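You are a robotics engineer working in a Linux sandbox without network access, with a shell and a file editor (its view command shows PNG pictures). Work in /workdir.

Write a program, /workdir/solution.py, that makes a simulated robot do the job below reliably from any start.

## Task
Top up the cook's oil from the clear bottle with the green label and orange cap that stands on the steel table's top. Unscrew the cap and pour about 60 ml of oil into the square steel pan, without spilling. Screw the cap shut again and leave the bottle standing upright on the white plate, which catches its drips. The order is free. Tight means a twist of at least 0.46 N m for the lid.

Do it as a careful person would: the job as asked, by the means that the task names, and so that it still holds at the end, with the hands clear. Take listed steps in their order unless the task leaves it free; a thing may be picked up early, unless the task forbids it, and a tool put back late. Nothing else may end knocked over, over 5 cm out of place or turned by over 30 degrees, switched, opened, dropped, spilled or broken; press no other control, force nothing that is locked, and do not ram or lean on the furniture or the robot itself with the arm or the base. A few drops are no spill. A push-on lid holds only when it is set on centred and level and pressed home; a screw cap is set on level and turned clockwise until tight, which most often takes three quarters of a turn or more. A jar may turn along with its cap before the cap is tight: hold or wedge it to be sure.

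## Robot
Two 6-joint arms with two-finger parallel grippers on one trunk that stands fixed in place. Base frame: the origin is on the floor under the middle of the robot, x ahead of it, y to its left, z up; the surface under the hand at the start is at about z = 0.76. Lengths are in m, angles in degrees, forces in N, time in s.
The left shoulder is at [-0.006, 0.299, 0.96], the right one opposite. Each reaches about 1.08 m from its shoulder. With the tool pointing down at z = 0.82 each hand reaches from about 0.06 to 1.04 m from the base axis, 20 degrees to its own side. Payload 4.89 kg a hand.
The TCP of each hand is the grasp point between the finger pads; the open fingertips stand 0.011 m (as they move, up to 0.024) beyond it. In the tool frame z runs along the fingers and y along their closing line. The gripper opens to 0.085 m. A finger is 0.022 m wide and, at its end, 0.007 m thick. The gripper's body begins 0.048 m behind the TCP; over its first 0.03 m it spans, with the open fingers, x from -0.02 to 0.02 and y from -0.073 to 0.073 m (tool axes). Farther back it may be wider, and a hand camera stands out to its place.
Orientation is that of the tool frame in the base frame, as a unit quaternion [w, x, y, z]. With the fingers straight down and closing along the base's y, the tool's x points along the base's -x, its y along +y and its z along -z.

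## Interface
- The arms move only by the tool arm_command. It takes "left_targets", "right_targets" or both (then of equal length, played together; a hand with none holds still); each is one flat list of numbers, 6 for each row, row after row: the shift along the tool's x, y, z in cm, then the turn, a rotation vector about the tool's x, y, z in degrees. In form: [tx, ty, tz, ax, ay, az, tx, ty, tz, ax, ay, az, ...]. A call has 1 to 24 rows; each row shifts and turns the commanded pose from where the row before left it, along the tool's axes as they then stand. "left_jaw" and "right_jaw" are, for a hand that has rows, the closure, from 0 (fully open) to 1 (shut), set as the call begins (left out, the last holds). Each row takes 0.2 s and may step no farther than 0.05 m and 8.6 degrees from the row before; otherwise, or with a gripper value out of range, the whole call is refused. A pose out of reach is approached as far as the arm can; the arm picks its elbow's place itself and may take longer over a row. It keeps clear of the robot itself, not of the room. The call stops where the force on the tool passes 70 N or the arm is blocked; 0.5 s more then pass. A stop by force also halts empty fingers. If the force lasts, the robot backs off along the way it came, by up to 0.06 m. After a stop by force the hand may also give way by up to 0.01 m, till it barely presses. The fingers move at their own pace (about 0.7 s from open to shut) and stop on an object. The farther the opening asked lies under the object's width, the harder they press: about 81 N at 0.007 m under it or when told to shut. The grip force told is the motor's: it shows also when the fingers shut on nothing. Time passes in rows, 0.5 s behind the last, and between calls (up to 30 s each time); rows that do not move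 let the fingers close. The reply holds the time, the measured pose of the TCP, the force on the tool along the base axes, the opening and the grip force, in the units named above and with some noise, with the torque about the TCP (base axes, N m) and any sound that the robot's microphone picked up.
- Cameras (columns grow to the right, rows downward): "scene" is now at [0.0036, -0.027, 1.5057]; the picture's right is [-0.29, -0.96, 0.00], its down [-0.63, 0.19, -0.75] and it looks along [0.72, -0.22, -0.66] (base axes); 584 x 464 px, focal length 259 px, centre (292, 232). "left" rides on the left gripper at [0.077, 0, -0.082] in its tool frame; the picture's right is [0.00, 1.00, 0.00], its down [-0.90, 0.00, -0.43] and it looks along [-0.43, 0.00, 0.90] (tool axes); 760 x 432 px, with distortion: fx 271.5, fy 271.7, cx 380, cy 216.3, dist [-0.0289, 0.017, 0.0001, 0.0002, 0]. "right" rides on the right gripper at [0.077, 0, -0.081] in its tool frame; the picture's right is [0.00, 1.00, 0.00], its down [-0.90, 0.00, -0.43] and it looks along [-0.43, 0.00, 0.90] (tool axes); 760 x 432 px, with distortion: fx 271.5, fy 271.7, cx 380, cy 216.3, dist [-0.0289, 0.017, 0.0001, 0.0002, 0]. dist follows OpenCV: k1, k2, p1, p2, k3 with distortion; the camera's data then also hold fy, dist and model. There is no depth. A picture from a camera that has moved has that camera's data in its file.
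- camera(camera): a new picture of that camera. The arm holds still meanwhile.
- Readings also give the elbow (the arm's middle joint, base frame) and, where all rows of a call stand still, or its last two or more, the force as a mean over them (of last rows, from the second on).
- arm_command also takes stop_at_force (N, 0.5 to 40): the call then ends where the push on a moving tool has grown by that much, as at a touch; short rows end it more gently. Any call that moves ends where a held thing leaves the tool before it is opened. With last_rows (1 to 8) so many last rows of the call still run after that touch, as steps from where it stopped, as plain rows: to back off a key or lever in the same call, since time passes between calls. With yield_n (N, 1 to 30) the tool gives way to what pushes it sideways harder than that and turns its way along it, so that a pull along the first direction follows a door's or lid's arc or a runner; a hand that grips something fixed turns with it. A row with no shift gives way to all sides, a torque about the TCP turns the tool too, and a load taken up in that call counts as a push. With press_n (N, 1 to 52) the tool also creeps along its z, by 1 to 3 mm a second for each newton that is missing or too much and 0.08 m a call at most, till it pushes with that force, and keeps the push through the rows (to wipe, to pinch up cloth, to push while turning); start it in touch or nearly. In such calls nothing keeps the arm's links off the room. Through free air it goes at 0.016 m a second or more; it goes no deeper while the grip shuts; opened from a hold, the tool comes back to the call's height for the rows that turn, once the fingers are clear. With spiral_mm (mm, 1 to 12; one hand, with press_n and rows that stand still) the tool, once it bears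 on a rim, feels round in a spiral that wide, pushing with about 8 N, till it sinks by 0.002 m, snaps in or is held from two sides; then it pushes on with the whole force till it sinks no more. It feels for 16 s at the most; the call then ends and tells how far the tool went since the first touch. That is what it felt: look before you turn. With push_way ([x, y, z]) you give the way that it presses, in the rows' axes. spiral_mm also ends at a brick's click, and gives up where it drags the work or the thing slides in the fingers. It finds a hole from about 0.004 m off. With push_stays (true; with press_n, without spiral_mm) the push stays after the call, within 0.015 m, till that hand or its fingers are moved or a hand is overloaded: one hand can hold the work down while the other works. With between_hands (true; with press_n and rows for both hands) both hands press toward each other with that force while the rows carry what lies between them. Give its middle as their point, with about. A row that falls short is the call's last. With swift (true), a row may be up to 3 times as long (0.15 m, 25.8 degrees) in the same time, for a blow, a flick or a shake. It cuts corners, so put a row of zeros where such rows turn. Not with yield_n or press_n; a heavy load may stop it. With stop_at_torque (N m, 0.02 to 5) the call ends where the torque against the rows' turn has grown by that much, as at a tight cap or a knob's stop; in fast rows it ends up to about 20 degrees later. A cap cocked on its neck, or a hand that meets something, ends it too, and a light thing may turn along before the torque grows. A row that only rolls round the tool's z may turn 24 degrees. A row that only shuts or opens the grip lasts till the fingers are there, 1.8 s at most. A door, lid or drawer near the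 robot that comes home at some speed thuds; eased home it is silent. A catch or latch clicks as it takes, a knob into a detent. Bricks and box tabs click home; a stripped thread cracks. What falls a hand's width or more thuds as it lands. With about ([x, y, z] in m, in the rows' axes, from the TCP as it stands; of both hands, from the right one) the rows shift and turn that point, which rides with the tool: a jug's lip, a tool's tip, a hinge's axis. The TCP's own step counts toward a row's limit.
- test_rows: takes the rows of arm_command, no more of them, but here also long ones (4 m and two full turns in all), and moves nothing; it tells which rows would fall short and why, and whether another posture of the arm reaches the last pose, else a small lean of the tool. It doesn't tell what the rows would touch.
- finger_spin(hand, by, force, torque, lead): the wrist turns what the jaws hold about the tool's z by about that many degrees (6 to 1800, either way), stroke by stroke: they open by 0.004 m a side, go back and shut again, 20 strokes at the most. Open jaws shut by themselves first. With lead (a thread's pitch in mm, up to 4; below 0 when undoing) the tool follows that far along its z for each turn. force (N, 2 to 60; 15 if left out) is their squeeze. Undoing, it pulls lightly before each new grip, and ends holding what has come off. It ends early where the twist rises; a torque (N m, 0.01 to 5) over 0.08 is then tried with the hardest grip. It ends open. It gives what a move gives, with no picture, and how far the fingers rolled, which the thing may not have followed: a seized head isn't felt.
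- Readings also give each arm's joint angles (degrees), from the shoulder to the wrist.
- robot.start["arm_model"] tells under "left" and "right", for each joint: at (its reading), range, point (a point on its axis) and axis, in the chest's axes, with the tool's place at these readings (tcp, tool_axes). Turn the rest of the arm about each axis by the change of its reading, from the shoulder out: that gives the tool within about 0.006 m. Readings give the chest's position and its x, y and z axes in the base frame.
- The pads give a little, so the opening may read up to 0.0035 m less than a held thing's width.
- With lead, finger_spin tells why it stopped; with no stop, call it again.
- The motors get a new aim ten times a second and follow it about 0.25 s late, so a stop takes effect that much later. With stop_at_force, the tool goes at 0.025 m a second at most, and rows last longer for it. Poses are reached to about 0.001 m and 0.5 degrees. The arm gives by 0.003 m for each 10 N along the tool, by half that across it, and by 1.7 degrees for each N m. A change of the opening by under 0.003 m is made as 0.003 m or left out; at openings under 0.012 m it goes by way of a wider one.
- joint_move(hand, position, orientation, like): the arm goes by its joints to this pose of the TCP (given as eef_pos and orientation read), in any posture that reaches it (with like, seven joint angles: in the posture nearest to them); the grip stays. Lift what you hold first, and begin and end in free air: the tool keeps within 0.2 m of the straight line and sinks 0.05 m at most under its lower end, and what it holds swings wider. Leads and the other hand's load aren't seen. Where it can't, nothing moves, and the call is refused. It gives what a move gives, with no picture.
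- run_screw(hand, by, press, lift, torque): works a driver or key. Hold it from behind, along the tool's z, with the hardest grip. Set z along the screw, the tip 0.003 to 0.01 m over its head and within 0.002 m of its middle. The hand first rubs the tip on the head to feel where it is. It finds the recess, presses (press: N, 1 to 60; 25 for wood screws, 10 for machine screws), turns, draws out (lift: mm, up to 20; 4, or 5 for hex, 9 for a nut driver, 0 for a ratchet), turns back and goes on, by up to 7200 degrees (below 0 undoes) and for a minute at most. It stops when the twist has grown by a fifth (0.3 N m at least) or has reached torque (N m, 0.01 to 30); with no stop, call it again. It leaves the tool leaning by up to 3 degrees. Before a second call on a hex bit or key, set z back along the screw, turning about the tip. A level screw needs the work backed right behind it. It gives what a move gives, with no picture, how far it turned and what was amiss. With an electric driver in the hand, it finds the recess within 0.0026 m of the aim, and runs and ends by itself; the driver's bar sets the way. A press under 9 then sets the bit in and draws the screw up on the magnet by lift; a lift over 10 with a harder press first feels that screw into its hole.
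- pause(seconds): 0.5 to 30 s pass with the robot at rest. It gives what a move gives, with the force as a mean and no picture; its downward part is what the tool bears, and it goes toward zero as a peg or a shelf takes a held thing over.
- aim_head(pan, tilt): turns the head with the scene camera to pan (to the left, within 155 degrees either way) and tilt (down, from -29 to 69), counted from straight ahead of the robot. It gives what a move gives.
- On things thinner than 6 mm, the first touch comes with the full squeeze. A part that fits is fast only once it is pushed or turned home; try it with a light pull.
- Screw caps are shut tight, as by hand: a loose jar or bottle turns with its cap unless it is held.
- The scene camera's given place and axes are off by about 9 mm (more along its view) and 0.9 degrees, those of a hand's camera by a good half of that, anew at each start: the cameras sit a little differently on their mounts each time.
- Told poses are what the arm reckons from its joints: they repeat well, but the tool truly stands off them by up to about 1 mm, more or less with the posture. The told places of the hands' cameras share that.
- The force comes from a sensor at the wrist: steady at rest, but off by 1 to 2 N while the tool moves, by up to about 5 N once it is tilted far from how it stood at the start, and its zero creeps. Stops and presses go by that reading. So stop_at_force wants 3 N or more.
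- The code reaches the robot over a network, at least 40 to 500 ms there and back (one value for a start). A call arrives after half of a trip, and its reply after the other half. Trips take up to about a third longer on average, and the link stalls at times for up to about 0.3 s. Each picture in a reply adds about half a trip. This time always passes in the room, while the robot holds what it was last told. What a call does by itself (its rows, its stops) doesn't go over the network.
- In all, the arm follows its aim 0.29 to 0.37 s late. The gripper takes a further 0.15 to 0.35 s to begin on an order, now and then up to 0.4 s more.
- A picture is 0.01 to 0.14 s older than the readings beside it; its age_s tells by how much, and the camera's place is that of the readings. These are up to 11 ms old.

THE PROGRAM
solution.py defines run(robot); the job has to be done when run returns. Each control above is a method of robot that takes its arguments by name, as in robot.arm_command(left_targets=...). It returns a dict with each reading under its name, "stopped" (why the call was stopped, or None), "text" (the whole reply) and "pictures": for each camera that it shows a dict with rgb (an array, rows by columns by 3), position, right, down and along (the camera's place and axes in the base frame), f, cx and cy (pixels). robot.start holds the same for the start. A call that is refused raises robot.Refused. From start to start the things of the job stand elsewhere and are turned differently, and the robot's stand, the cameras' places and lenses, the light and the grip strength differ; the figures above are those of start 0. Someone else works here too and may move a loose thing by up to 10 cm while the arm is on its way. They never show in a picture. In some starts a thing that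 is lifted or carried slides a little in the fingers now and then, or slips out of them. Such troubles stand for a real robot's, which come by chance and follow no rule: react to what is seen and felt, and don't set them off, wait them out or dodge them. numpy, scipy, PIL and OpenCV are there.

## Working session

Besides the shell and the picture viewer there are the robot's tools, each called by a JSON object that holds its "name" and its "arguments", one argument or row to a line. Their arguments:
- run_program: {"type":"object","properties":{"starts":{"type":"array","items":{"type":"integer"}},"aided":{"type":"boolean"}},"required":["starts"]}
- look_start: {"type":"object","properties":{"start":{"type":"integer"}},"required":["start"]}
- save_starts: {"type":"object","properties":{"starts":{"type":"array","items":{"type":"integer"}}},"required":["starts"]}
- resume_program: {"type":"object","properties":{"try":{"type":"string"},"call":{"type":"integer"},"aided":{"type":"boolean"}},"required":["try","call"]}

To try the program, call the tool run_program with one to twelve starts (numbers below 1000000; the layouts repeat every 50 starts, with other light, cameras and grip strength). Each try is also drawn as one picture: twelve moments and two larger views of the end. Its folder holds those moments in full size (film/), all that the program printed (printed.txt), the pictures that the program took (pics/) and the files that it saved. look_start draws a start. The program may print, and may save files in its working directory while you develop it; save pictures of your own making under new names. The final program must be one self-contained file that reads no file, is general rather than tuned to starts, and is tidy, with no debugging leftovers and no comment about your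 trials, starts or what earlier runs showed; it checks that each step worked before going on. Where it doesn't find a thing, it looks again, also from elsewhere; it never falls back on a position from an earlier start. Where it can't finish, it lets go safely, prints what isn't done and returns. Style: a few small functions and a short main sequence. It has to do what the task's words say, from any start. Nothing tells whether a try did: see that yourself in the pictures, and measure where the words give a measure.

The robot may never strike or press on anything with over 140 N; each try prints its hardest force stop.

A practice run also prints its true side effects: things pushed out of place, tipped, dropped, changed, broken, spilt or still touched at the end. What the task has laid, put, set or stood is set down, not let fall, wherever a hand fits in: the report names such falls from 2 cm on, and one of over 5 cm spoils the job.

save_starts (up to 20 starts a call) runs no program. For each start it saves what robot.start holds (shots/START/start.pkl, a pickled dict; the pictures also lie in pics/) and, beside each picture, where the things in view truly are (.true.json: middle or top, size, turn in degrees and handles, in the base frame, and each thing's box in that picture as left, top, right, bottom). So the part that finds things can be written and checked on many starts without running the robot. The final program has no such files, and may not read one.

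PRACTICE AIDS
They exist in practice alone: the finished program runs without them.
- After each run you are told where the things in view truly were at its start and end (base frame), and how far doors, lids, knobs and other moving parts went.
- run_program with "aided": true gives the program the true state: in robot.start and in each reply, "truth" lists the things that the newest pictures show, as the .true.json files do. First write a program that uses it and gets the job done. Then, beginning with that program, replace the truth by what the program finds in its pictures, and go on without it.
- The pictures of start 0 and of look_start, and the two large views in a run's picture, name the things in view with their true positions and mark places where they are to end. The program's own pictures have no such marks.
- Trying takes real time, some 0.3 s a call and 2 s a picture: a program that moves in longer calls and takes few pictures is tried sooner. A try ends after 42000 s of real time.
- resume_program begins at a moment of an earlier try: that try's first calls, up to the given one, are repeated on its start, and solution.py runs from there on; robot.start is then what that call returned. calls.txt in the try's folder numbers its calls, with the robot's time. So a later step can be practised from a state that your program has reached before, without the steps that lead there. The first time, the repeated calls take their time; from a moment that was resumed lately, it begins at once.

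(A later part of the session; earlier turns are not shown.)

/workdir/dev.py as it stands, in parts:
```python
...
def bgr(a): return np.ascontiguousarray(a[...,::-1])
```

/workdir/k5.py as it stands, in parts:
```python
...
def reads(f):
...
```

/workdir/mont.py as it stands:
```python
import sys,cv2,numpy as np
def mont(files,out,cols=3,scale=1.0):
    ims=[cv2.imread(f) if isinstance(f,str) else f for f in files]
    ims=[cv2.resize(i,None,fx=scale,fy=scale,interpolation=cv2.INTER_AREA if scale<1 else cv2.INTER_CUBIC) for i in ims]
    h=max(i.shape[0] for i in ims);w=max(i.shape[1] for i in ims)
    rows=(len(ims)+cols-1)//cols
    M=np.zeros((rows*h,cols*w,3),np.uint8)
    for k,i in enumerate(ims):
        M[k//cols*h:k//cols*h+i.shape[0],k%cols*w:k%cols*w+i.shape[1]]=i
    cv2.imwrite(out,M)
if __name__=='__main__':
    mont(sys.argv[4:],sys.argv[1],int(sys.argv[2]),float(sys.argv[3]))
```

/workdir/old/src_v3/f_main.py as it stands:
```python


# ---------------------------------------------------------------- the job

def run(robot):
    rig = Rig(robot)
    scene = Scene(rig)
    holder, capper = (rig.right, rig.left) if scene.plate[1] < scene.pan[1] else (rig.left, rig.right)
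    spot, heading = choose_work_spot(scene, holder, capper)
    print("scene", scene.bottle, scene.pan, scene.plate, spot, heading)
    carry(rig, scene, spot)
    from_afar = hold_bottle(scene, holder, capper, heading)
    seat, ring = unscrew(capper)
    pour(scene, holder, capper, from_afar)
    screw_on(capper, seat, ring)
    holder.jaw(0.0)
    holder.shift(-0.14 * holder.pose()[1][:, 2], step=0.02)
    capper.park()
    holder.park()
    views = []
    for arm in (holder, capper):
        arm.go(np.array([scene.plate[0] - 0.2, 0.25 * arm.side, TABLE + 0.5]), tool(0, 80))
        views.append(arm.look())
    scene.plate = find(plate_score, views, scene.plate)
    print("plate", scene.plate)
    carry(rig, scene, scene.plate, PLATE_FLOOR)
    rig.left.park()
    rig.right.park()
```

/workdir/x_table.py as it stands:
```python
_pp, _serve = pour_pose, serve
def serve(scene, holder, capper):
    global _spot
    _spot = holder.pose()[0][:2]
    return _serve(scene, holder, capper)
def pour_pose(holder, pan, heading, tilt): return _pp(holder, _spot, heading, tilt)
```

```bash
cd /workdir; cat src/e_pour.py src/f_main.py; cat src/z_dev.py; cat src/x_table.py
```

```text
# ---------------------------------------------------------------- pouring

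class Meter:
    """Doses the oil by watching it sink in the lying bottle."""

    FIRST_TILT = 72.0

    def __init__(self, holder):
        self.holder, self.tilt = holder, self.FIRST_TILT

    @staticmethod
    def running_tilt(oil):
        """The tilt at which that many ml reach the lip."""
        return 102.5 - oil / 45.7

    def read(self, tilt):
        """Roll the hand to that tilt and return the ml seen in the bottle, or None."""
        count = int(abs(tilt - self.tilt) / 3) + 1
        self.holder.play(count * [0, 0, 0, 0, 0, self.holder.side * (tilt - self.tilt) / count])
        self.tilt = tilt
        return oil_volume(self.holder.look(), *self.holder.pose())

    def measure(self, tilts):
        readings = [oil for tilt in tilts if (oil := self.read(tilt)) is not None]
        if len(readings) < 2:
            raise Trouble("the oil's level was not seen")
        return np.median(readings)

    def approach(self):
        """Lean on till the oil is near the lip; return a few tilts at which it doesn't run yet."""
        for tilt in np.arange(self.tilt, 95, 2):
            oil = self.read(tilt)
            if oil is not None and tilt > self.running_tilt(oil) - 3.5:
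                return self.running_tilt(oil) - np.array([2.5, 2, 1.5, 1])
            if oil is None and tilt >= 80:
                break
        raise Trouble("the oil's level was not seen")

    def drain(self, oil, goal):
        """Keep a thin stream running till the oil is about to be down to the goal."""
        tilt, last, flow = self.running_tilt(oil) - 0.2, None, 0.0
        while tilt < self.running_tilt(goal) + 3 and (oil := self.read(tilt)) is not None:
            now = self.holder.rig.now["t"]
            if last:
                flow = np.clip((last[0] - oil) / (now - last[1]), 0, 8)
            if oil - 1.2 * flow < goal:
                return
            too_slow = last and flow < 0.8 + (oil - goal) / 20
            tilt, last = (tilt + 0.3, None) if too_slow else (tilt, (oil, now))

    def dose(self, pan_stays):
        """Pour, measure, and add what is missing; return the ml poured, or None if the pan was moved first."""
        marks = self.approach()
        oil = full = self.measure(marks)
        if not pan_stays():
            return None
        for margin in (3, 4, 1, -3):
            self.drain(oil, full - DOSE + margin)
            oil = self.measure(marks)
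            if full - oil > DOSE - 6:
                break
        return full - oil


def pour_pose(holder, pan, heading, tilt):
    """The hand's pose with the bottle leaning that far, its lip over the pan."""
    level = tool(heading, 0, True)
    lean = np.radians(tilt)
    lip = MOUTH_RADIUS * np.cos(lean) + (MOUTH - BODY_HOLD) * np.sin(lean)
    back = max(lip + 0.012, 0.2 - 0.04 * tilt / 60)
    return at(pan, POUR_HEIGHT) - back * holder.side * level[:, 1], level @ about_up(holder.side * tilt)


def way_to_pan(scene, holder):
    """The stages that take the held bottle from the table to the pan and lean it there, each a list of poses."""
    spot, level = holder.pose()
    for heading in -holder.side * np.array([30, 20, 45, 10, 60, 0]):
        upright, *leaning = (pour_pose(holder, scene.pan, heading, tilt) for tilt in (0, 30, 55, Meter.FIRST_TILT, 90))
        if all(holder.reaches([tip], axes, flipped=True) for tip, axes in (upright, leaning[-1])):
            corner, lift = scene.route(holder, spot[:2], upright[0][:2])
            return ([(at(spot, BODY_HOLD + lift), level)],
                    [(at(corner, BODY_HOLD + lift), level), (at(upright[0], BODY_HOLD + lift), upright[1]), upright],
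                    leaning[:-1])
    raise Trouble("the pan is out of reach")


def serve(scene, holder, capper):
    """Take the open bottle to the pan, pour and bring it back; return the ml, or None if the pan was moved."""
    def pan_stays():
        pan = find(pan_score, [capper.look()], scene.pan)
        return pan is not None and apart(pan, scene.pan) < 0.018

    (spot, level), passed, poured = holder.pose(), [], None
    for stage in way_to_pan(scene, holder):
        holder.travel(stage, step=0.015, turn=4)
        passed += stage
        if not pan_stays():
            break
    else:
        try:
            poured = Meter(holder).dose(pan_stays)
        except Slipped:
            raise
        except Trouble as trouble:
            print("The pouring was broken off:", trouble)
            poured = 0.0
    holder.travel(passed[::-1], step=0.015, turn=4)
    set_down(holder, spot[2])
    holder.jaw(0.0)
    holder.go(spot, level)
    grip_body(holder)
    return poured


def pour(scene, holder, capper):
    """Pour while the capper watches the pan; return the ml poured."""
    for _ in range(4):
        scene.pan = watch(capper, pan_score, scene.pan)
        if (poured := serve(scene, holder, capper)) is not None:
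            return poured
    return 0.0


# ---------------------------------------------------------------- the job

def let_go(rig):
    """Lower what a hand still holds till it is borne, and take the hands away."""
    for arm in sorted(rig.arms, key=lambda arm: arm.pose()[0][2]):
        with contextlib.suppress(Trouble, rig.robot.Refused):
            if arm.holds():
                arm.feel(at(arm.pose()[0], 0.02), step=0.005)
            if arm.read("gripper_width") < 0.08 or arm.pose()[0][2] < TABLE + 0.3:
                arm.release(0.12)
        with contextlib.suppress(Trouble, rig.robot.Refused):
            arm.park()


def run(robot):
    rig, undone = Rig(robot), ["pouring the oil", "shutting the cap", "standing the bottle on the plate"]
    try:
        for arm in rig.arms:
            arm.calibrate()
        scene = Scene(rig)
        holder, capper = (rig.right, rig.left) if scene.plate[1] < scene.pan[1] else (rig.left, rig.right)
        heading = bring_to_work(rig, scene, holder, capper)
        hold_bottle(scene, holder, capper, heading)
        seat = unscrew(capper)
        poured = pour(scene, holder, capper)
        print(f"Poured about {poured:.0f} ml.")
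        if abs(poured - DOSE) < 15:
            undone.remove("pouring the oil")
        screw_on(capper, seat)
        undone.remove("shutting the cap")
        holder.release(0.14)
        capper.park()
        holder.park()
        stand_on_plate(rig, scene, holder)
        undone.remove("standing the bottle on the plate")
    except (Trouble, robot.Refused) as trouble:
        print("Stopped:", trouble)
    let_go(rig)
    print("Not done: " + ", ".join(undone) + "." if undone else "Done.")


import pickle as _pk, sys as _sys, traceback as _tb
np.set_printoptions(precision=4, suppress=True, linewidth=170)
_shots, _log = [], open('log.txt', 'w')
_real_run = run
def print(*a):
    t = ' '.join(map(str, a)) + '\n'; _log.write(t); _log.flush()
    if t.startswith(('Poured', 'Stopped', 'Not done', 'Done', 'The pour', '  SLID', '  MOVED')): _sys.stdout.write(t)
def _wrap(name, owner=None):
    f = getattr(owner, name) if owner else globals()[name]
    def g(*a, **k):
        r = f(*a, **k)
        x = ''
        if name == 'read': x = f'aim {a[1]:.2f} tilt {np.degrees(np.arccos(a[0].holder.pose()[1][2, 0])):.2f} t {a[0].holder.rig.now["t"]}'
        if name == 'find': x = a[0].__name__
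        if name == 'survey': x = (a[0].bottle, a[0].pan, a[0].plate, len(a[1]))
        if name == 'calibrate': x = a[0].eye
        if name == 'choose_carrier': print('=', name, r[0].name, r[1])
        else: print('=', name, r if not isinstance(r, float) else round(r, 4), x)
        return r
    setattr(owner, name, g) if owner else globals().__setitem__(name, g)
for _n in 'fit_pads cap_near find_ring find bottle_turn choose_work_spot choose_carrier set_down carry tighten'.split(): _wrap(_n)
for _n in 'read measure approach'.split(): _wrap(_n, Meter)
_wrap('survey', Scene); _wrap('route', Scene); _wrap('calibrate', Arm)
class _Spy:
    def __init__(s, r): s.r, s.start, s.Refused, s.now, s.n = r, r.start, r.Refused, r.start, 0; s.seen = {}
    def __getattr__(s, name):
        def f(**k):
            r = getattr(s.r, name)(**k); s.n += 1
            fr, who = _sys._getframe(1), []
            while fr and len(who) < 7:
                if fr.f_code.co_name not in ('call', 'look', 'follow', 'play', 'g', 'feel', 'go', 'shift', 'travel', '<listcomp>', '<lambda>', '<genexpr>'): who.append(fr.f_code.co_name)
                if fr.f_code.co_name == 'run': break
                fr = fr.f_back
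            who = '<'.join(who[:3])
            if name == 'camera':
                c = k['camera']; p = dict(r['pictures'][c]); p['rgb'] = cv2.imencode('.png', p['rgb'])[1]
                T = [t for t in r.get('truth', []) if t['name'] in ('vegetable oil bottle', 'square steel pan', 'used plate') or t['name'] == 'lid' and t['size'][0] < 0.05]
                _shots.append((who, c, p, T, {a: b for a, b in s.now.items() if a not in ('pictures', 'truth', 'text', 'arm_model')}, s.n))
                print(f"  #{s.n} cam {c} {who} [{len(_shots)-1}]", *[f"{t['name'][-3:]}{t['centre']} {t.get('yaw')} {t.get('tilt')}" for t in T])
            else:
                s.now = r; h = k.get('hand') or ('left' if 'left_targets' in k else 'right' if 'right_targets' in k else None)
                odd = [l for l in r['text'].split('\n') if not l.startswith(('t:', 'left_', 'right_', 'left joints allow', 'right joints allow', 'chest', 'head pan', 'stopped'))]
                if h: print(f"  #{s.n} {r['t']} {name[:3]} {h[0]} {who}", r[h + '_eef_pos'], 'F', r[h + '_force'], 'w', r[h + '_gripper_width'], r[h + '_grip_force'], (r['stopped'] or '')[:110], odd or '')
                else: print(f"  #{s.n} {r['t']} {name} {who}", r.get('left_mean force'), r.get('right_mean force'), odd or '')
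            for t in r.get('truth', []) if name == 'camera' else []:
                if t['name'] == 'vegetable oil bottle' or t['name'] == 'lid' and t['size'][0] < 0.05:
                    for h in ('left', 'right'):
                        if 0.02 < s.now[h + '_gripper_width'] < 0.08 and (s.now[h + '_gripper_width'] < 0.05) == (t['name'] == 'lid'):
                            rel = (t['centre'] - np.array(s.now[h + '_eef_pos'])) @ Rotation.from_quat(np.roll(s.now[h + '_orientation'], -1)).as_matrix()
                            o = s.seen.setdefault(h, rel)
                            if np.linalg.norm(o - rel) > 0.0035: print('  SLID', h, t['name'], o, rel); s.seen[h] = rel
            if name == 'finger_spin': s.seen.pop(k['hand'], None)
            for h in ('left', 'right'):
                if h + '_jaw' in k: s.seen.pop(h, None)
            for t in r.get('truth', []):
                if t['name'] in ('square steel pan', 'used plate'):
                    o = s.seen.setdefault(t['name'], t['centre'])
                    if np.linalg.norm(np.subtract(o, t['centre'])) > 0.004: print('  MOVED', t['name'], o, t['centre']); s.seen[t['name']] = t['centre']
            return r
        return f
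def run(robot):
    try:
        _real_run(_Spy(robot))
    except Exception:
        print(_tb.format_exc()); _sys.stdout.write('FAILED ' + _tb.format_exc()[-200:])
    finally:
        _pk.dump(_shots, open('shots.pkl', 'wb'))cat: src/x_table.py: No such file or directory
```

```bash
cd /workdir; ls; cat x_table.py; echo ------; cat x_grip.py; echo -----; cat k5.py; echo ----; cat dev.py; ls runs | tail -30
```

```text
__pycache__
build.sh
crop.py
data
dev.py
e1.py
e2.py
e3.py
e4.py
e5.py
e6.py
final.py
flowfit.py
g1.py
g2.py
g3.py
g4.py
g5.py
g6.py
g7.py
g8.py
h1.py
h2.py
h3.py
h4.py
k1.py
k2.py
k3.py
k4.py
k5.py
keep.sh
kin.py
lib0.py
mont.py
old
pics
runs
shots
sol_table.py
solution.py
src
start0
t1.py
t10.py
t11.py
t12.py
t13.py
t2.py
t3.py
t4.py
t5.py
t6.py
t7.py
t8.py
t9.py
tab.py
v
x_flow.py
x_grip.py
x_table.py
_pp, _serve = pour_pose, serve
def serve(scene, holder, capper):
    global _spot
    _spot = holder.pose()[0][:2]
    return _serve(scene, holder, capper)
def pour_pose(holder, pan, heading, tilt): return _pp(holder, _spot, heading, tilt)
------
import numpy as np
from scipy.spatial.transform import Rotation
H = 'right'
def run(robot):
    rng = np.random.default_rng(1)
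    now = robot.start
    def cmd(rows, **k): return robot.arm_command(**{H + '_targets': list(map(float, rows))}, **k)
    place = np.array([0.517, -0.011]); yaw = 121.0; log = open('log.txt', 'w')
    for n in range(80):
        if n % 4 == 0:
            t = [t for t in robot.camera(camera='left')['truth'] if 'oil bottle' in t['name']][0]
            place, yaw = np.array(t['centre'][:2]), t['yaw']
        axes = Rotation.from_quat(np.roll(now[H + '_orientation'], -1)).as_matrix()
        head = np.degrees(np.arctan2(axes[1, 2], axes[0, 2]))
        off = rng.uniform(-1, 1, 3) * [0.0015, 0.002, 0.001]; twist = rng.uniform(-3, 3)
        goal = np.r_[place, 0.885] + off[0] * axes[:, 1] + off[1] * axes[:, 2] + [0, 0, off[2]]
        now = cmd([*(100 * (goal - now[H + '_eef_pos']) @ axes), (yaw + twist - head + 45) % 90 - 45, 0, 0])
        s = f'{n} {np.round(off * 1000, 1)} {twist:.1f} '
        for c in ((0.2,), (0.23,))[(n + n // 4) % 2]:
            t0 = now['t']; now = cmd([0] * 18, **{H + '_jaw': c})
            s += f"| {c} {now['t'] - t0:.1f}s {now[H + '_gripper_width']} {now[H + '_grip_force']} {'LEFT' if now['stopped'] else ''} {'CRACK' if 'crack' in now['text'] else ''}"
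        now = cmd([0, 0, -0.18, 0, 0, 0]); s += f"|| {now[H + '_gripper_width']} {now[H + '_grip_force']} {'CRACK' if 'crack' in now['text'] else ''}"
        log.write(s + '\n'); log.flush()
        if 'CRACK' in s: break
        now = cmd([0] * 6, **{H + '_jaw': 0.0})
-----
from dev import *
from mont import mont
import re
exec(open('final.py').read())
def pose(now,h): return np.array(now[h+'_eef_pos']),Rotation.from_quat(np.roll(now[h+'_orientation'],-1)).as_matrix()
def reads(f):
    s=int(f.split('/')[1]); L=loadshots(f'data/{f}.pkl'); txt=open(f'data/{f}.txt').read()
    eyes=dict(zip(('left','right'),[np.array(m.split(),float) for m in re.findall(r'= calibrate None \[(.*)\]',txt)]))
    out=[]
    for x in L:
        if x[0].startswith('read<'):
            h=x[1]; x0=[y for y in L if y[1]==h][0]; ea=View(x0[2]).axes@pose(x0[4],h)[1]
            v=View(x[2]); t,a=pose(x[4],h); v.position,v.axes=t+a@eyes[h],ea@a.T
            out.append((x[0].split('<')[1],v,t,a,x))
    return out
def unwrap(v,t,a,lo=0.13,hi=0.235):
    height,lev=np.meshgrid(np.arange(hi,lo,-0.0004),np.arange(-0.005,0.022,0.0001),indexing='ij')
    across=(lev-(height-BODY_HOLD)*a[2,0]+0.038*a[2,2])/a[2,1]
    half=np.interp(height,[0.19,0.2,0.24],[0.038,0.0355,0.016]); depth=np.maximum(half**3.2-np.abs(across)**3.2,0)**(1/3.2)
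    return v.sample(v.rgb,t+np.dstack([height-BODY_HOLD,across,-depth])@a.T)
if __name__=='__main__':
    ims=[]
    for f in ('r14/66','r14/58','r14/53','r13/12'):
        R=[r for r in reads(f) if r[0]=='measure']
        for k,v,t,a,x in R[1:4]+R[-3:]:
            o=bgr((255*(unwrap(v,t,a)/255.)**0.6).astype(np.uint8)); l=oil_level(v,t,a)
            c=int((l+0.005)/0.0001); o[:12,c]=o[-12:,c]=(0,255,0); ims.append(o)
    mont(ims,'v/m.png',6,1)
----
import numpy as np,cv2,pickle,json,glob
np.set_printoptions(precision=4,suppress=True,linewidth=170)
def loadshots(f):
    L=pickle.load(open(f,'rb'))
    for r in L: r[2]['rgb']=cv2.imdecode(r[2]['rgb'],1)
    return L
def start(s): return pickle.load(open(f'/workdir/shots/{s}/start.pkl','rb'))
def truth(s):
    T={}
    for c in ['scene','left','right']:
        for t in json.load(open(f'/workdir/shots/{s}/pics/000_{c}.true.json'))['things']: T.setdefault(t['name'],t)
    return {k:np.array(T[n]['centre']+[T[n]['yaw']]) for k,n in (('bottle','vegetable oil bottle'),('pan','square steel pan'),('plate','used plate'))}
def bgr(a): return np.ascontiguousarray(a[...,::-1])
010_start3
010_start5
010_start8
011_start10
011_start3
011_start5
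012_start11
012_start12
012_start13
012_start2
012_start4
012_start6
012_start7
012_start9
013_start12
013_start4
013_start5
014_start50
014_start51
014_start53
014_start58
014_start64
014_start65
014_start66
014_start67
014_start68
014_start69
015_start64
016_start64
017_start64
```

```bash
cd /workdir; cut -c1-200 data/r14/64.txt | tail -120
```

```text
  #101 cam right read<measure<dose [37] tle[0.591, -0.135, 0.951] 125.0 83 pan[0.74, 0.126, 0.81] -124.0 0 ate[0.684, -0.171, 0.77] -90.0 0 lid[0.588, 0.194, 1.171] -31.0 20
= read 846.7593 aim 83.02 tilt 83.26 t 178.0
= measure 847.1092 
  #102 cam left pan_stays<dose<serve [38] tle[0.591, -0.135, 0.951] 125.0 83 pan[0.74, 0.126, 0.81] -124.0 0 ate[0.684, -0.171, 0.77] -90.0 0 lid[0.588, 0.194, 1.171] -31.0 20
= find [0.744 0.128] pan_score
  #103 180.2 arm r read<drain<dose [0.5957, -0.1456, 0.9497] F [2.5, -0.7, -8.1] w 0.0708 28.2  
  #104 cam right read<drain<dose [39] tle[0.591, -0.136, 0.951] 125.0 84 pan[0.74, 0.126, 0.81] -124.0 0 ate[0.684, -0.171, 0.77] -90.0 0 lid[0.588, 0.194, 1.171] -31.0 20
= read 847.4958 aim 83.76 tilt 83.58 t 180.2
  #105 181.8 arm r read<drain<dose [0.5957, -0.1456, 0.9497] F [2.6, -0.6, -8.2] w 0.0708 28.0  
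  #106 cam right read<drain<dose [40] tle[0.591, -0.136, 0.951] 125.0 84 pan[0.74, 0.126, 0.81] -124.0 0 ate[0.684, -0.171, 0.77] -90.0 0 lid[0.588, 0.194, 1.171] -31.0 20
= read 845.4388 aim 83.76 tilt 83.58 t 181.8
  #107 183.3 arm r read<drain<dose [0.5959, -0.1456, 0.9497] F [2.4, -0.8, -8.4] w 0.0708 27.9  
  #108 cam right read<drain<dose [41] tle[0.591, -0.136, 0.951] 124.0 84 pan[0.74, 0.126, 0.81] -124.0 0 ate[0.684, -0.171, 0.77] -90.0 0 lid[0.588, 0.194, 1.171] -31.0 20
= read 841.853 aim 84.06 tilt 84.09 t 183.3
  #109 184.8 arm r read<drain<dose [0.5959, -0.1456, 0.9497] F [2.2, -1.0, -8.0] w 0.0708 27.8  
  #110 cam right read<drain<dose [42] tle[0.591, -0.136, 0.951] 124.0 84 pan[0.74, 0.126, 0.81] -124.0 0 ate[0.684, -0.171, 0.77] -90.0 0 lid[0.588, 0.194, 1.171] -31.0 20
= read 829.4467 aim 84.06 tilt 84.09 t 184.8
  #111 186.3 arm r read<drain<dose [0.5959, -0.1456, 0.9497] F [2.4, -1.0, -8.5] w 0.0708 27.7  
  #112 cam right read<drain<dose [43] tle[0.591, -0.136, 0.951] 124.0 84 pan[0.74, 0.126, 0.81] -124.0 0 ate[0.684, -0.171, 0.77] -90.0 0 lid[0.588, 0.194, 1.171] -31.0 20
= read 827.3764 aim 84.06 tilt 84.09 t 186.3
  #113 187.8 arm r read<drain<dose [0.5959, -0.1456, 0.9497] F [2.3, -0.9, -8.4] w 0.0708 28.1  
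  #114 cam right read<drain<dose [44] tle[0.591, -0.136, 0.951] 124.0 84 pan[0.74, 0.126, 0.81] -124.0 0 ate[0.684, -0.171, 0.77] -90.0 0 lid[0.588, 0.194, 1.171] -31.0 20
= read 825.3053 aim 84.36 tilt 84.09 t 187.8
  #115 189.3 arm r read<drain<dose [0.5959, -0.1456, 0.9497] F [2.0, -0.8, -8.5] w 0.0708 27.6  
  #116 cam right read<drain<dose [45] tle[0.591, -0.136, 0.951] 124.0 84 pan[0.74, 0.126, 0.81] -124.0 0 ate[0.684, -0.171, 0.77] -90.0 0 lid[0.588, 0.194, 1.171] -31.0 20
= read 821.1612 aim 84.36 tilt 84.09 t 189.3
  #117 190.8 arm r read<drain<dose [0.5959, -0.1456, 0.9497] F [2.4, -0.7, -8.3] w 0.0708 28.0  
  #118 cam right read<drain<dose [46] tle[0.591, -0.136, 0.951] 124.0 84 pan[0.74, 0.126, 0.81] -124.0 0 ate[0.684, -0.171, 0.77] -90.0 0 lid[0.588, 0.194, 1.171] -31.0 20
= read 821.1612 aim 84.36 tilt 84.09 t 190.8
  #119 192.3 arm r read<drain<dose [0.596, -0.1457, 0.9496] F [2.1, -1.3, -8.4] w 0.0708 28.6  
  #120 cam right read<drain<dose [47] tle[0.591, -0.136, 0.951] 127.0 85 pan[0.74, 0.126, 0.81] -124.0 0 ate[0.684, -0.171, 0.77] -90.0 0 lid[0.588, 0.194, 1.171] -31.0 20
= read 815.3815 aim 84.66 tilt 84.57 t 192.3
  #121 193.8 arm r read<drain<dose [0.5961, -0.1457, 0.9496] F [2.2, -1.0, -8.2] w 0.0708 27.8  
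  #122 cam right read<drain<dose [48] tle[0.591, -0.136, 0.951] 127.0 85 pan[0.74, 0.126, 0.81] -124.0 0 ate[0.684, -0.171, 0.77] -90.0 0 lid[0.588, 0.194, 1.171] -31.0 20
= read 809.0903 aim 84.66 tilt 84.61 t 193.8
  #123 195.3 arm r read<drain<dose [0.596, -0.1457, 0.9496] F [2.4, -1.6, -8.1] w 0.0708 28.5  
  #124 cam right read<drain<dose [49] tle[0.591, -0.136, 0.951] 127.0 85 pan[0.74, 0.126, 0.81] -124.0 0 ate[0.684, -0.171, 0.77] -90.0 0 lid[0.588, 0.194, 1.171] -31.0 20
= read 807.0075 aim 84.66 tilt 84.61 t 195.3
  #125 196.9 arm r read<drain<dose [0.5961, -0.1458, 0.9495] F [2.6, -1.1, -7.9] w 0.0708 27.7  
  #126 cam right read<drain<dose [50] tle[0.591, -0.136, 0.951] 127.0 85 pan[0.74, 0.126, 0.81] -124.0 0 ate[0.684, -0.171, 0.77] -90.0 0 lid[0.588, 0.194, 1.171] -31.0 20
= read 803.2373 aim 84.96 tilt 85.08 t 196.9
  #127 198.4 arm r read<drain<dose [0.5961, -0.1458, 0.9495] F [2.8, -1.4, -7.8] w 0.0708 28.0  
  #128 cam right read<drain<dose [51] tle[0.591, -0.136, 0.951] 127.0 85 pan[0.74, 0.126, 0.81] -124.0 0 ate[0.684, -0.171, 0.77] -90.0 0 lid[0.588, 0.194, 1.171] -31.0 20
= read 798.0129 aim 84.96 tilt 85.08 t 198.4
  #129 199.9 arm r read<drain<dose [0.5961, -0.1458, 0.9495] F [2.8, -1.5, -7.6] w 0.0708 27.6  
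  #130 cam right read<drain<dose [52] tle[0.591, -0.136, 0.951] 127.0 85 pan[0.74, 0.126, 0.81] -124.0 0 ate[0.684, -0.171, 0.77] -90.0 0 lid[0.588, 0.194, 1.171] -31.0 20
= read 786.508 aim 84.96 tilt 85.08 t 199.9
  #131 201.6 arm r read<measure<dose [0.5962, -0.1458, 0.9502] F [3.0, -0.6, -8.2] w 0.0708 27.6  
  #132 cam right read<measure<dose [53] tle[0.591, -0.136, 0.952] 123.0 82 pan[0.74, 0.126, 0.81] -124.0 0 ate[0.684, -0.171, 0.77] -90.0 0 lid[0.588, 0.194, 1.171] -31.0 20
= read 792.916 aim 81.52 tilt 81.69 t 201.6
  #133 203.1 arm r read<measure<dose [0.5962, -0.1458, 0.9501] F [3.2, -0.7, -8.2] w 0.0708 28.1  
  #134 cam right read<measure<dose [54] tle[0.591, -0.136, 0.952] 123.0 82 pan[0.74, 0.126, 0.81] -124.0 0 ate[0.684, -0.171, 0.77] -90.0 0 lid[0.588, 0.194, 1.171] -31.0 20
= read 784.7299 aim 82.02 tilt 81.69 t 203.1
  #135 204.6 arm r read<measure<dose [0.5963, -0.1459, 0.9502] F [2.8, -0.3, -8.5] w 0.0708 27.7  
  #136 cam right read<measure<dose [55] tle[0.591, -0.136, 0.952] 125.0 83 pan[0.74, 0.126, 0.81] -124.0 0 ate[0.684, -0.171, 0.77] -90.0 0 lid[0.588, 0.194, 1.171] -31.0 20
= read 784.75 aim 82.52 tilt 82.54 t 204.6
  #137 206.2 arm r read<measure<dose [0.5956, -0.1459, 0.9499] F [3.0, 0.3, -7.9] w 0.0708 27.5  
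  #138 cam right read<measure<dose [56] tle[0.591, -0.136, 0.951] 124.0 83 pan[0.74, 0.126, 0.81] -124.0 0 ate[0.684, -0.171, 0.77] -90.0 0 lid[0.588, 0.194, 1.171] -31.0 20
= read 785.153 aim 83.02 tilt 83.04 t 206.2
= measure 784.9515 
  #139 211.9 arm r serve<serve<pour [0.6162, -0.1818, 0.9496] F [2.9, -0.8, -7.7] w 0.0708 26.8  
  #140 217.2 arm r serve<serve<pour [0.5169, -0.0114, 0.9648] F [2.8, -1.0, -8.0] w 0.0704 27.2  
  #141 221.3 arm r set_down<serve<serve [0.5163, -0.0114, 0.9166] F [3.2, -0.2, -8.0] w 0.0704 26.6  
  #142 224.7 arm r set_down<serve<serve [0.5171, -0.0112, 0.8851] F [2.6, -0.7, -6.1] w 0.0704 26.5 stopped in row 13 (right hand): the force on the tool changed by as much as was asked; the commanded
= set_down True 
  #143 226.8 arm r jaw<serve<serve [0.5165, -0.0112, 0.885] F [2.6, -0.9, -2.0] w 0.0851 0.1  
  #144 228.0 arm r serve<serve<pour [0.5173, -0.0101, 0.885] F [2.4, -0.7, -1.1] w 0.0851 0.0  
  #145 229.9 arm r jaw<grip_body<serve [0.5172, -0.0101, 0.8863] F [2.1, -1.3, 1.9] w 0.0747 7.2  
  #146 232.1 arm r jaw<grip_body<serve [0.5177, -0.0103, 0.8852] F [3.2, -0.8, -1.7] w 0.0752 3.7 stopped in row 3 (right hand): the held thing left the tool; the commanded pose is now the measured on
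  #147 233.5 arm r jaw<grip_body<serve [0.5179, -0.0101, 0.8855] F [4.9, 0.1, -1.3] w 0.0708 19.6 stopped in row 3 (right hand): the held thing left the tool; the commanded pose is now the measured on
  #148 235.0 arm r jaw<grip_body<serve [0.518, -0.0099, 0.8857] F [1.7, -1.3, -1.1] w 0.0699 11.6 stopped in row 3 (right hand): the held thing left the tool; the commanded pose is now the measured on
  #149 236.5 arm r jaw<grip_body<serve [0.5185, -0.0098, 0.886] F [1.8, -1.1, -1.6] w 0.0637 28.9  
Poured about 62 ml.
  #150 241.0 arm l screw_on<run [0.5174, -0.0105, 1.1155] F [-0.1, 0.2, 0.1] w 0.0363 71.1  
  #151 242.4 arm l sight_ring<screw_on<run [0.5073, 0.0121, 1.0951] F [0.1, -0.3, 0.4] w 0.0363 71.1  
  #152 cam left sight_ring<screw_on<run [57] tle[0.525, -0.006, 0.897] 122.0 0 pan[0.74, 0.126, 0.81] -124.0 0 ate[0.684, -0.171, 0.77] -90.0 0 lid[0.507, 0.013, 1.086] 110.0 0
= find_ring [ 0.5225 -0.0048] 
  #153 244.5 arm l screw_on<run [0.5231, -0.0052, 1.0653] F [0.1, -0.3, 0.7] w 0.0363 71.0  
  #154 247.3 arm l screw_on<run [0.5232, -0.0051, 1.051] F [-0.2, -0.4, 0.5] w 0.0363 70.2 stopped in row 10 (left hand): the force on the tool changed by as much as was asked; the commanded pose now 
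  #155 290.8 fin l tighten<screw_on<run [0.5247, -0.0065, 1.0468] F [-0.3, -0.1, 0.4] w 0.0531 0.1 the twist at the wrist rose to the torque asked for ['fingers rolled: 551.0', 'strokes: 5']
= tighten True 
  #156 292.9 arm l jaw<release<screw_on [0.5247, -0.0065, 1.0468] F [-0.3, 0.3, 0.2] w 0.0851 0.0  
  #157 294.6 arm l release<screw_on<run [0.5246, -0.0064, 1.1173] F [-0.4, 0.1, 0.3] w 0.0851 0.0  
  #158 296.6 arm r jaw<release<run [0.5186, -0.0098, 0.8858] F [2.1, -0.6, -1.6] w 0.0851 0.0  
  #159 299.1 arm r release<run [0.3975, -0.079, 0.8844] F [2.3, 0.0, -2.3] w 0.0851 0.1  
  #160 300.4 arm l park<run [0.5065, 0.0106, 1.1796] F [0.0, -0.4, 0.4] w 0.0851 0.0  
  #161 302.9 arm l park<run [0.4508, 0.3002, 1.2598] F [-0.2, 0.2, 0.4] w 0.0851 0.0  
  #162 305.4 arm r park<run [0.3828, -0.0926, 1.1799] F [2.5, -0.4, -2.1] w 0.0851 0.0  
  #163 310.0 joi r swing<park<run [0.4497, -0.3005, 1.2598] F [-1.1, -0.6, -0.9] w 0.0851 0.1  
  #164 311.7 arm r watch<stand_on_plate<run [0.5344, -0.2307, 1.1797] F [0.1, -0.6, -1.4] w 0.0851 0.1  
  #165 cam right watch<stand_on_plate<run [58] tle[0.525, -0.006, 0.896] 116.0 0 pan[0.74, 0.126, 0.81] -124.0 0 ate[0.684, -0.171, 0.77] -90.0 0 lid[0.525, -0.006, 1.028] -103.0 0
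= find [ 0.684 -0.172] plate_score
= choose_carrier right 90
  #166 314.4 arm r sight_cap<grip_cap<take_by_cap [0.518, -0.0097, 1.1364] F [-0.1, -0.1, -0.5] w 0.0851 0.1  
  #167 cam right sight_cap<grip_cap<take_by_cap [59] tle[0.525, -0.006, 0.896] 116.0 0 pan[0.74, 0.126, 0.81] -124.0 0 ate[0.684, -0.171, 0.77] -90.0 0 lid[0.525, -0.006, 1.028] -103.0 0
= cap_near [ 0.5251 -0.0066] 
  #168 316.0 arm r sight_cap<grip_cap<take_by_cap [0.5247, -0.007, 1.1113] F [-0.1, -0.3, 0.0] w 0.0851 0.0  
  #169 cam right sight_cap<grip_cap<take_by_cap [60] tle[0.525, -0.006, 0.896] 116.0 0 pan[0.74, 0.126, 0.81] -124.0 0 ate[0.684, -0.171, 0.77] -90.0 0 lid[0.525, -0.006, 1.028] -103.0 0
= cap_near [ 0.5247 -0.0064] 
  #170 317.7 arm r grip_cap<take_by_cap<carry [0.525, -0.0062, 1.0858] F [-1.1, -1.2, 0.0] w 0.0851 0.1  
  #171 320.7 arm r grip_cap<take_by_cap<carry [0.5247, -0.0067, 1.0359] F [0.1, -0.3, -1.2] w 0.0851 0.0  
  #172 323.2 arm r jaw<grip_cap<take_by_cap [0.5246, -0.0066, 1.0361] F [-0.8, -1.0, -0.3] w 0.0363 70.3  
= route (array([ 0.56, -0.06]), 0.08) 
  #173 325.3 arm r carry<stand_on_plate<run [0.5248, -0.0065, 1.1163] F [-0.7, -0.4, -6.9] w 0.0363 70.7  
  #174 328.9 arm r carry<stand_on_plate<run [0.6838, -0.1716, 1.1152] F [-0.3, -0.4, -6.1] w 0.0363 70.0  
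  #175 332.8 arm r set_down<carry<stand_on_plate [0.6842, -0.172, 1.0725] F [-0.9, -0.6, -7.0] w 0.0363 71.0  
  #176 336.1 arm r set_down<carry<stand_on_plate [0.6843, -0.1721, 1.0424] F [0.2, -0.1, -5.4] w 0.0363 70.7 stopped in row 13 (right hand): the force on the tool changed by as much as was asked; the 
= set_down True 
  #177 338.2 arm r jaw<release<carry [0.6838, -0.1722, 1.0422] F [-0.2, -0.5, -0.6] w 0.0851 0.0  
  #178 339.9 arm r release<carry<stand_on_plate [0.6838, -0.1715, 1.123] F [0.1, -0.6, -0.8] w 0.0851 0.1  
= carry True 
  #179 341.3 arm r park<stand_on_plate<run [0.659, -0.1819, 1.1797] F [-0.9, -1.1, -0.9] w 0.0851 0.1  
  #180 343.6 arm r park<stand_on_plate<run [0.4506, -0.3003, 1.2609] F [-0.6, -0.7, -1.1] w 0.0851 0.1  
  #181 345.3 arm r watch<stand_on_plate<run [0.5256, -0.2355, 1.1798] F [0.8, 0.1, -1.4] w 0.0851 0.0  
  #182 cam right watch<stand_on_plate<run [61] tle[0.686, -0.173, 0.903] 96.0 0 pan[0.74, 0.126, 0.81] -124.0 0 ate[0.684, -0.171, 0.77] -90.0 0 lid[0.686, -0.173, 1.034] -123.0 0
= find [ 0.684 -0.172] plate_score
  #183 cam right stand_on_plate<run [62] tle[0.686, -0.173, 0.903] 96.0 0 pan[0.74, 0.126, 0.81] -124.0 0 ate[0.684, -0.171, 0.77] -90.0 0 lid[0.686, -0.173, 1.034] -123.0 0
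= cap_near [ 0.6936 -0.1708] 
  #184 347.9 arm r park<let_go<run [0.4501, -0.2997, 1.259] F [-0.1, -1.1, -1.1] w 0.0851 0.0  
Done.
```

```bash
cd /workdir; for s in 58 66 65 67; do echo "== $s"; grep -E "^= (read|measure|approach)|SLID" data/r14/$s.txt | sed 's/= read //; s/aim //; s/tilt //' | awk '{ if ($1=="=") print "\n" $0; else printf "%.0f@%s(%s) ", $1,$2,$3 }'; echo; done
```

```text
== 58
0@left(vegetable) 1041@72.00(71.83) 1041@74.00(73.80) 1048@76.00(75.82) 1048@78.00(78.03) 
= approach [77.0655 77.5655 78.0655 78.5655] 
1052@77.07(77.11) 1055@77.57(77.11) 1050@78.07(77.81) 1054@78.57(78.50) 
= measure 1052.5837 
1052@79.27(78.93) 1054@79.27(79.04) 1054@79.57(79.70) 1053@79.57(79.70) 1051@79.87(79.70) 1039@79.87(79.70) 1038@79.87(79.70) 1034@80.17(79.96) 1034@80.17(79.96) 1034@80.47(80.31) 1024@80.47(80.31) 1023@80.47(80.31) 1012@80.77(80.68) 1015@80.77(80.68) 1013@81.07(80.82) 1009@81.07(80.82) 1008@81.07(80.82) 993@81.37(81.18) 980@77.07(77.02) 978@77.57(77.51) 989@78.07(77.73) 984@78.57(78.43) 
= measure 982.3526 

== 66
0@72.00(71.88) 926@74.00(73.68) 933@76.00(75.90) 905@78.00(77.89) 910@80.00(79.86) 
= approach [80.0938 80.5938 81.0938 81.5938] 
909@80.09(79.86) 908@80.59(80.26) 918@81.09(81.25) 911@81.59(81.45) 
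= measure 909.9645 
917@82.39(82.39) 916@82.39(82.37) 903@82.69(82.49) 905@82.69(82.49) 907@82.99(82.91) 903@82.99(82.91) 903@82.99(82.91) 898@83.29(83.03) 899@83.29(83.03) 898@83.59(83.45) 882@83.59(83.45) 878@83.59(83.45) 876@83.59(83.45) 877@83.89(83.66) 874@83.89(83.75) 869@83.89(83.75) 858@83.89(83.75) 849@80.09(79.97) 852@80.59(80.43) 855@81.09(80.91) 872@81.59(81.24) 
= measure 853.9067 

== 65
1066@72.00(71.70) 1067@74.00(73.68) 1069@76.00(75.88) 
= approach [76.5982 77.0982 77.5982 78.0982] 
1071@76.60(76.13) 1073@77.10(76.81) 1077@77.60(77.40) 1075@78.10(77.60) 
= measure 1074.3526 
1073@78.79(78.44) 1073@78.79(78.44) 1069@79.09(79.12) 1067@79.09(79.12) 1066@79.39(79.12) 1066@79.39(79.12) 1064@79.69(79.12) 1062@79.69(79.12) 1052@79.99(79.89) 1047@79.99(79.70) 1043@79.99(79.70) 1040@79.99(79.70) 1039@79.99(79.70) 1038@80.29(79.70) 1037@80.29(79.70) 1037@80.59(80.61) 1021@80.59(80.61) 1020@76.60(76.64) 1012@77.10(76.64) 1017@77.60(77.34) 1015@78.10(78.11) 
= measure 1015.9865 

== 67
1009@72.00(71.62) 1014@74.00(74.01) 1021@76.00(75.77) 1019@78.00(77.71) 
= approach [77.692 78.192 78.692 79.192] 
1021@77.69(77.49) 1017@78.19(78.21) 1018@78.69(78.21) 1019@79.19(79.05) 
= measure 1018.2448 
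1017@80.02(79.75) 1017@80.02(79.75) 1021@80.32(80.03) 1019@80.32(80.03) 1015@80.62(80.43) 1003@80.62(80.43) 1001@80.62(80.43) 998@80.92(80.65) 990@80.92(80.74) 987@80.92(80.74) 981@81.22(81.02) 977@81.22(81.02) 975@81.22(81.02) 974@81.52(81.02) 971@81.52(81.02) 968@81.52(81.02) 967@81.52(81.02) 955@81.82(81.78) 956@77.69(77.63) 948@78.19(77.99) 949@78.69(78.28) 951@79.19(79.01) 
= measure 950.0476 
```

```bash
cd /workdir; cat > k6.py <<'E'
from k5 import *
ims=[]
for f in ('r14/66','r14/58','r14/68'):
    R=[r for r in reads(f) if r[0]=='measure']
    for k,v,t,a,x in (R[2],R[-2]):
        im=bgr((255*(v.rgb/255.)**0.7).astype(np.uint8))
        ims.append(im[0:300,230:530])
mont(ims,'v/m.png',2,2)
E
python3 k6.py; cat mont.py
```

```text
import sys,cv2,numpy as np
def mont(files,out,cols=3,scale=1.0):
    ims=[cv2.imread(f) if isinstance(f,str) else f for f in files]
    ims=[cv2.resize(i,None,fx=scale,fy=scale,interpolation=cv2.INTER_AREA if scale<1 else cv2.INTER_CUBIC) for i in ims]
    h=max(i.shape[0] for i in ims);w=max(i.shape[1] for i in ims)
    rows=(len(ims)+cols-1)//cols
    M=np.zeros((rows*h,cols*w,3),np.uint8)
    for k,i in enumerate(ims):
        M[k//cols*h:k//cols*h+i.shape[0],k%cols*w:k%cols*w+i.shape[1]]=i
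    cv2.imwrite(out,M)
if __name__=='__main__':
    mont(sys.argv[4:],sys.argv[1],int(sys.argv[2]),float(sys.argv[3]))
```

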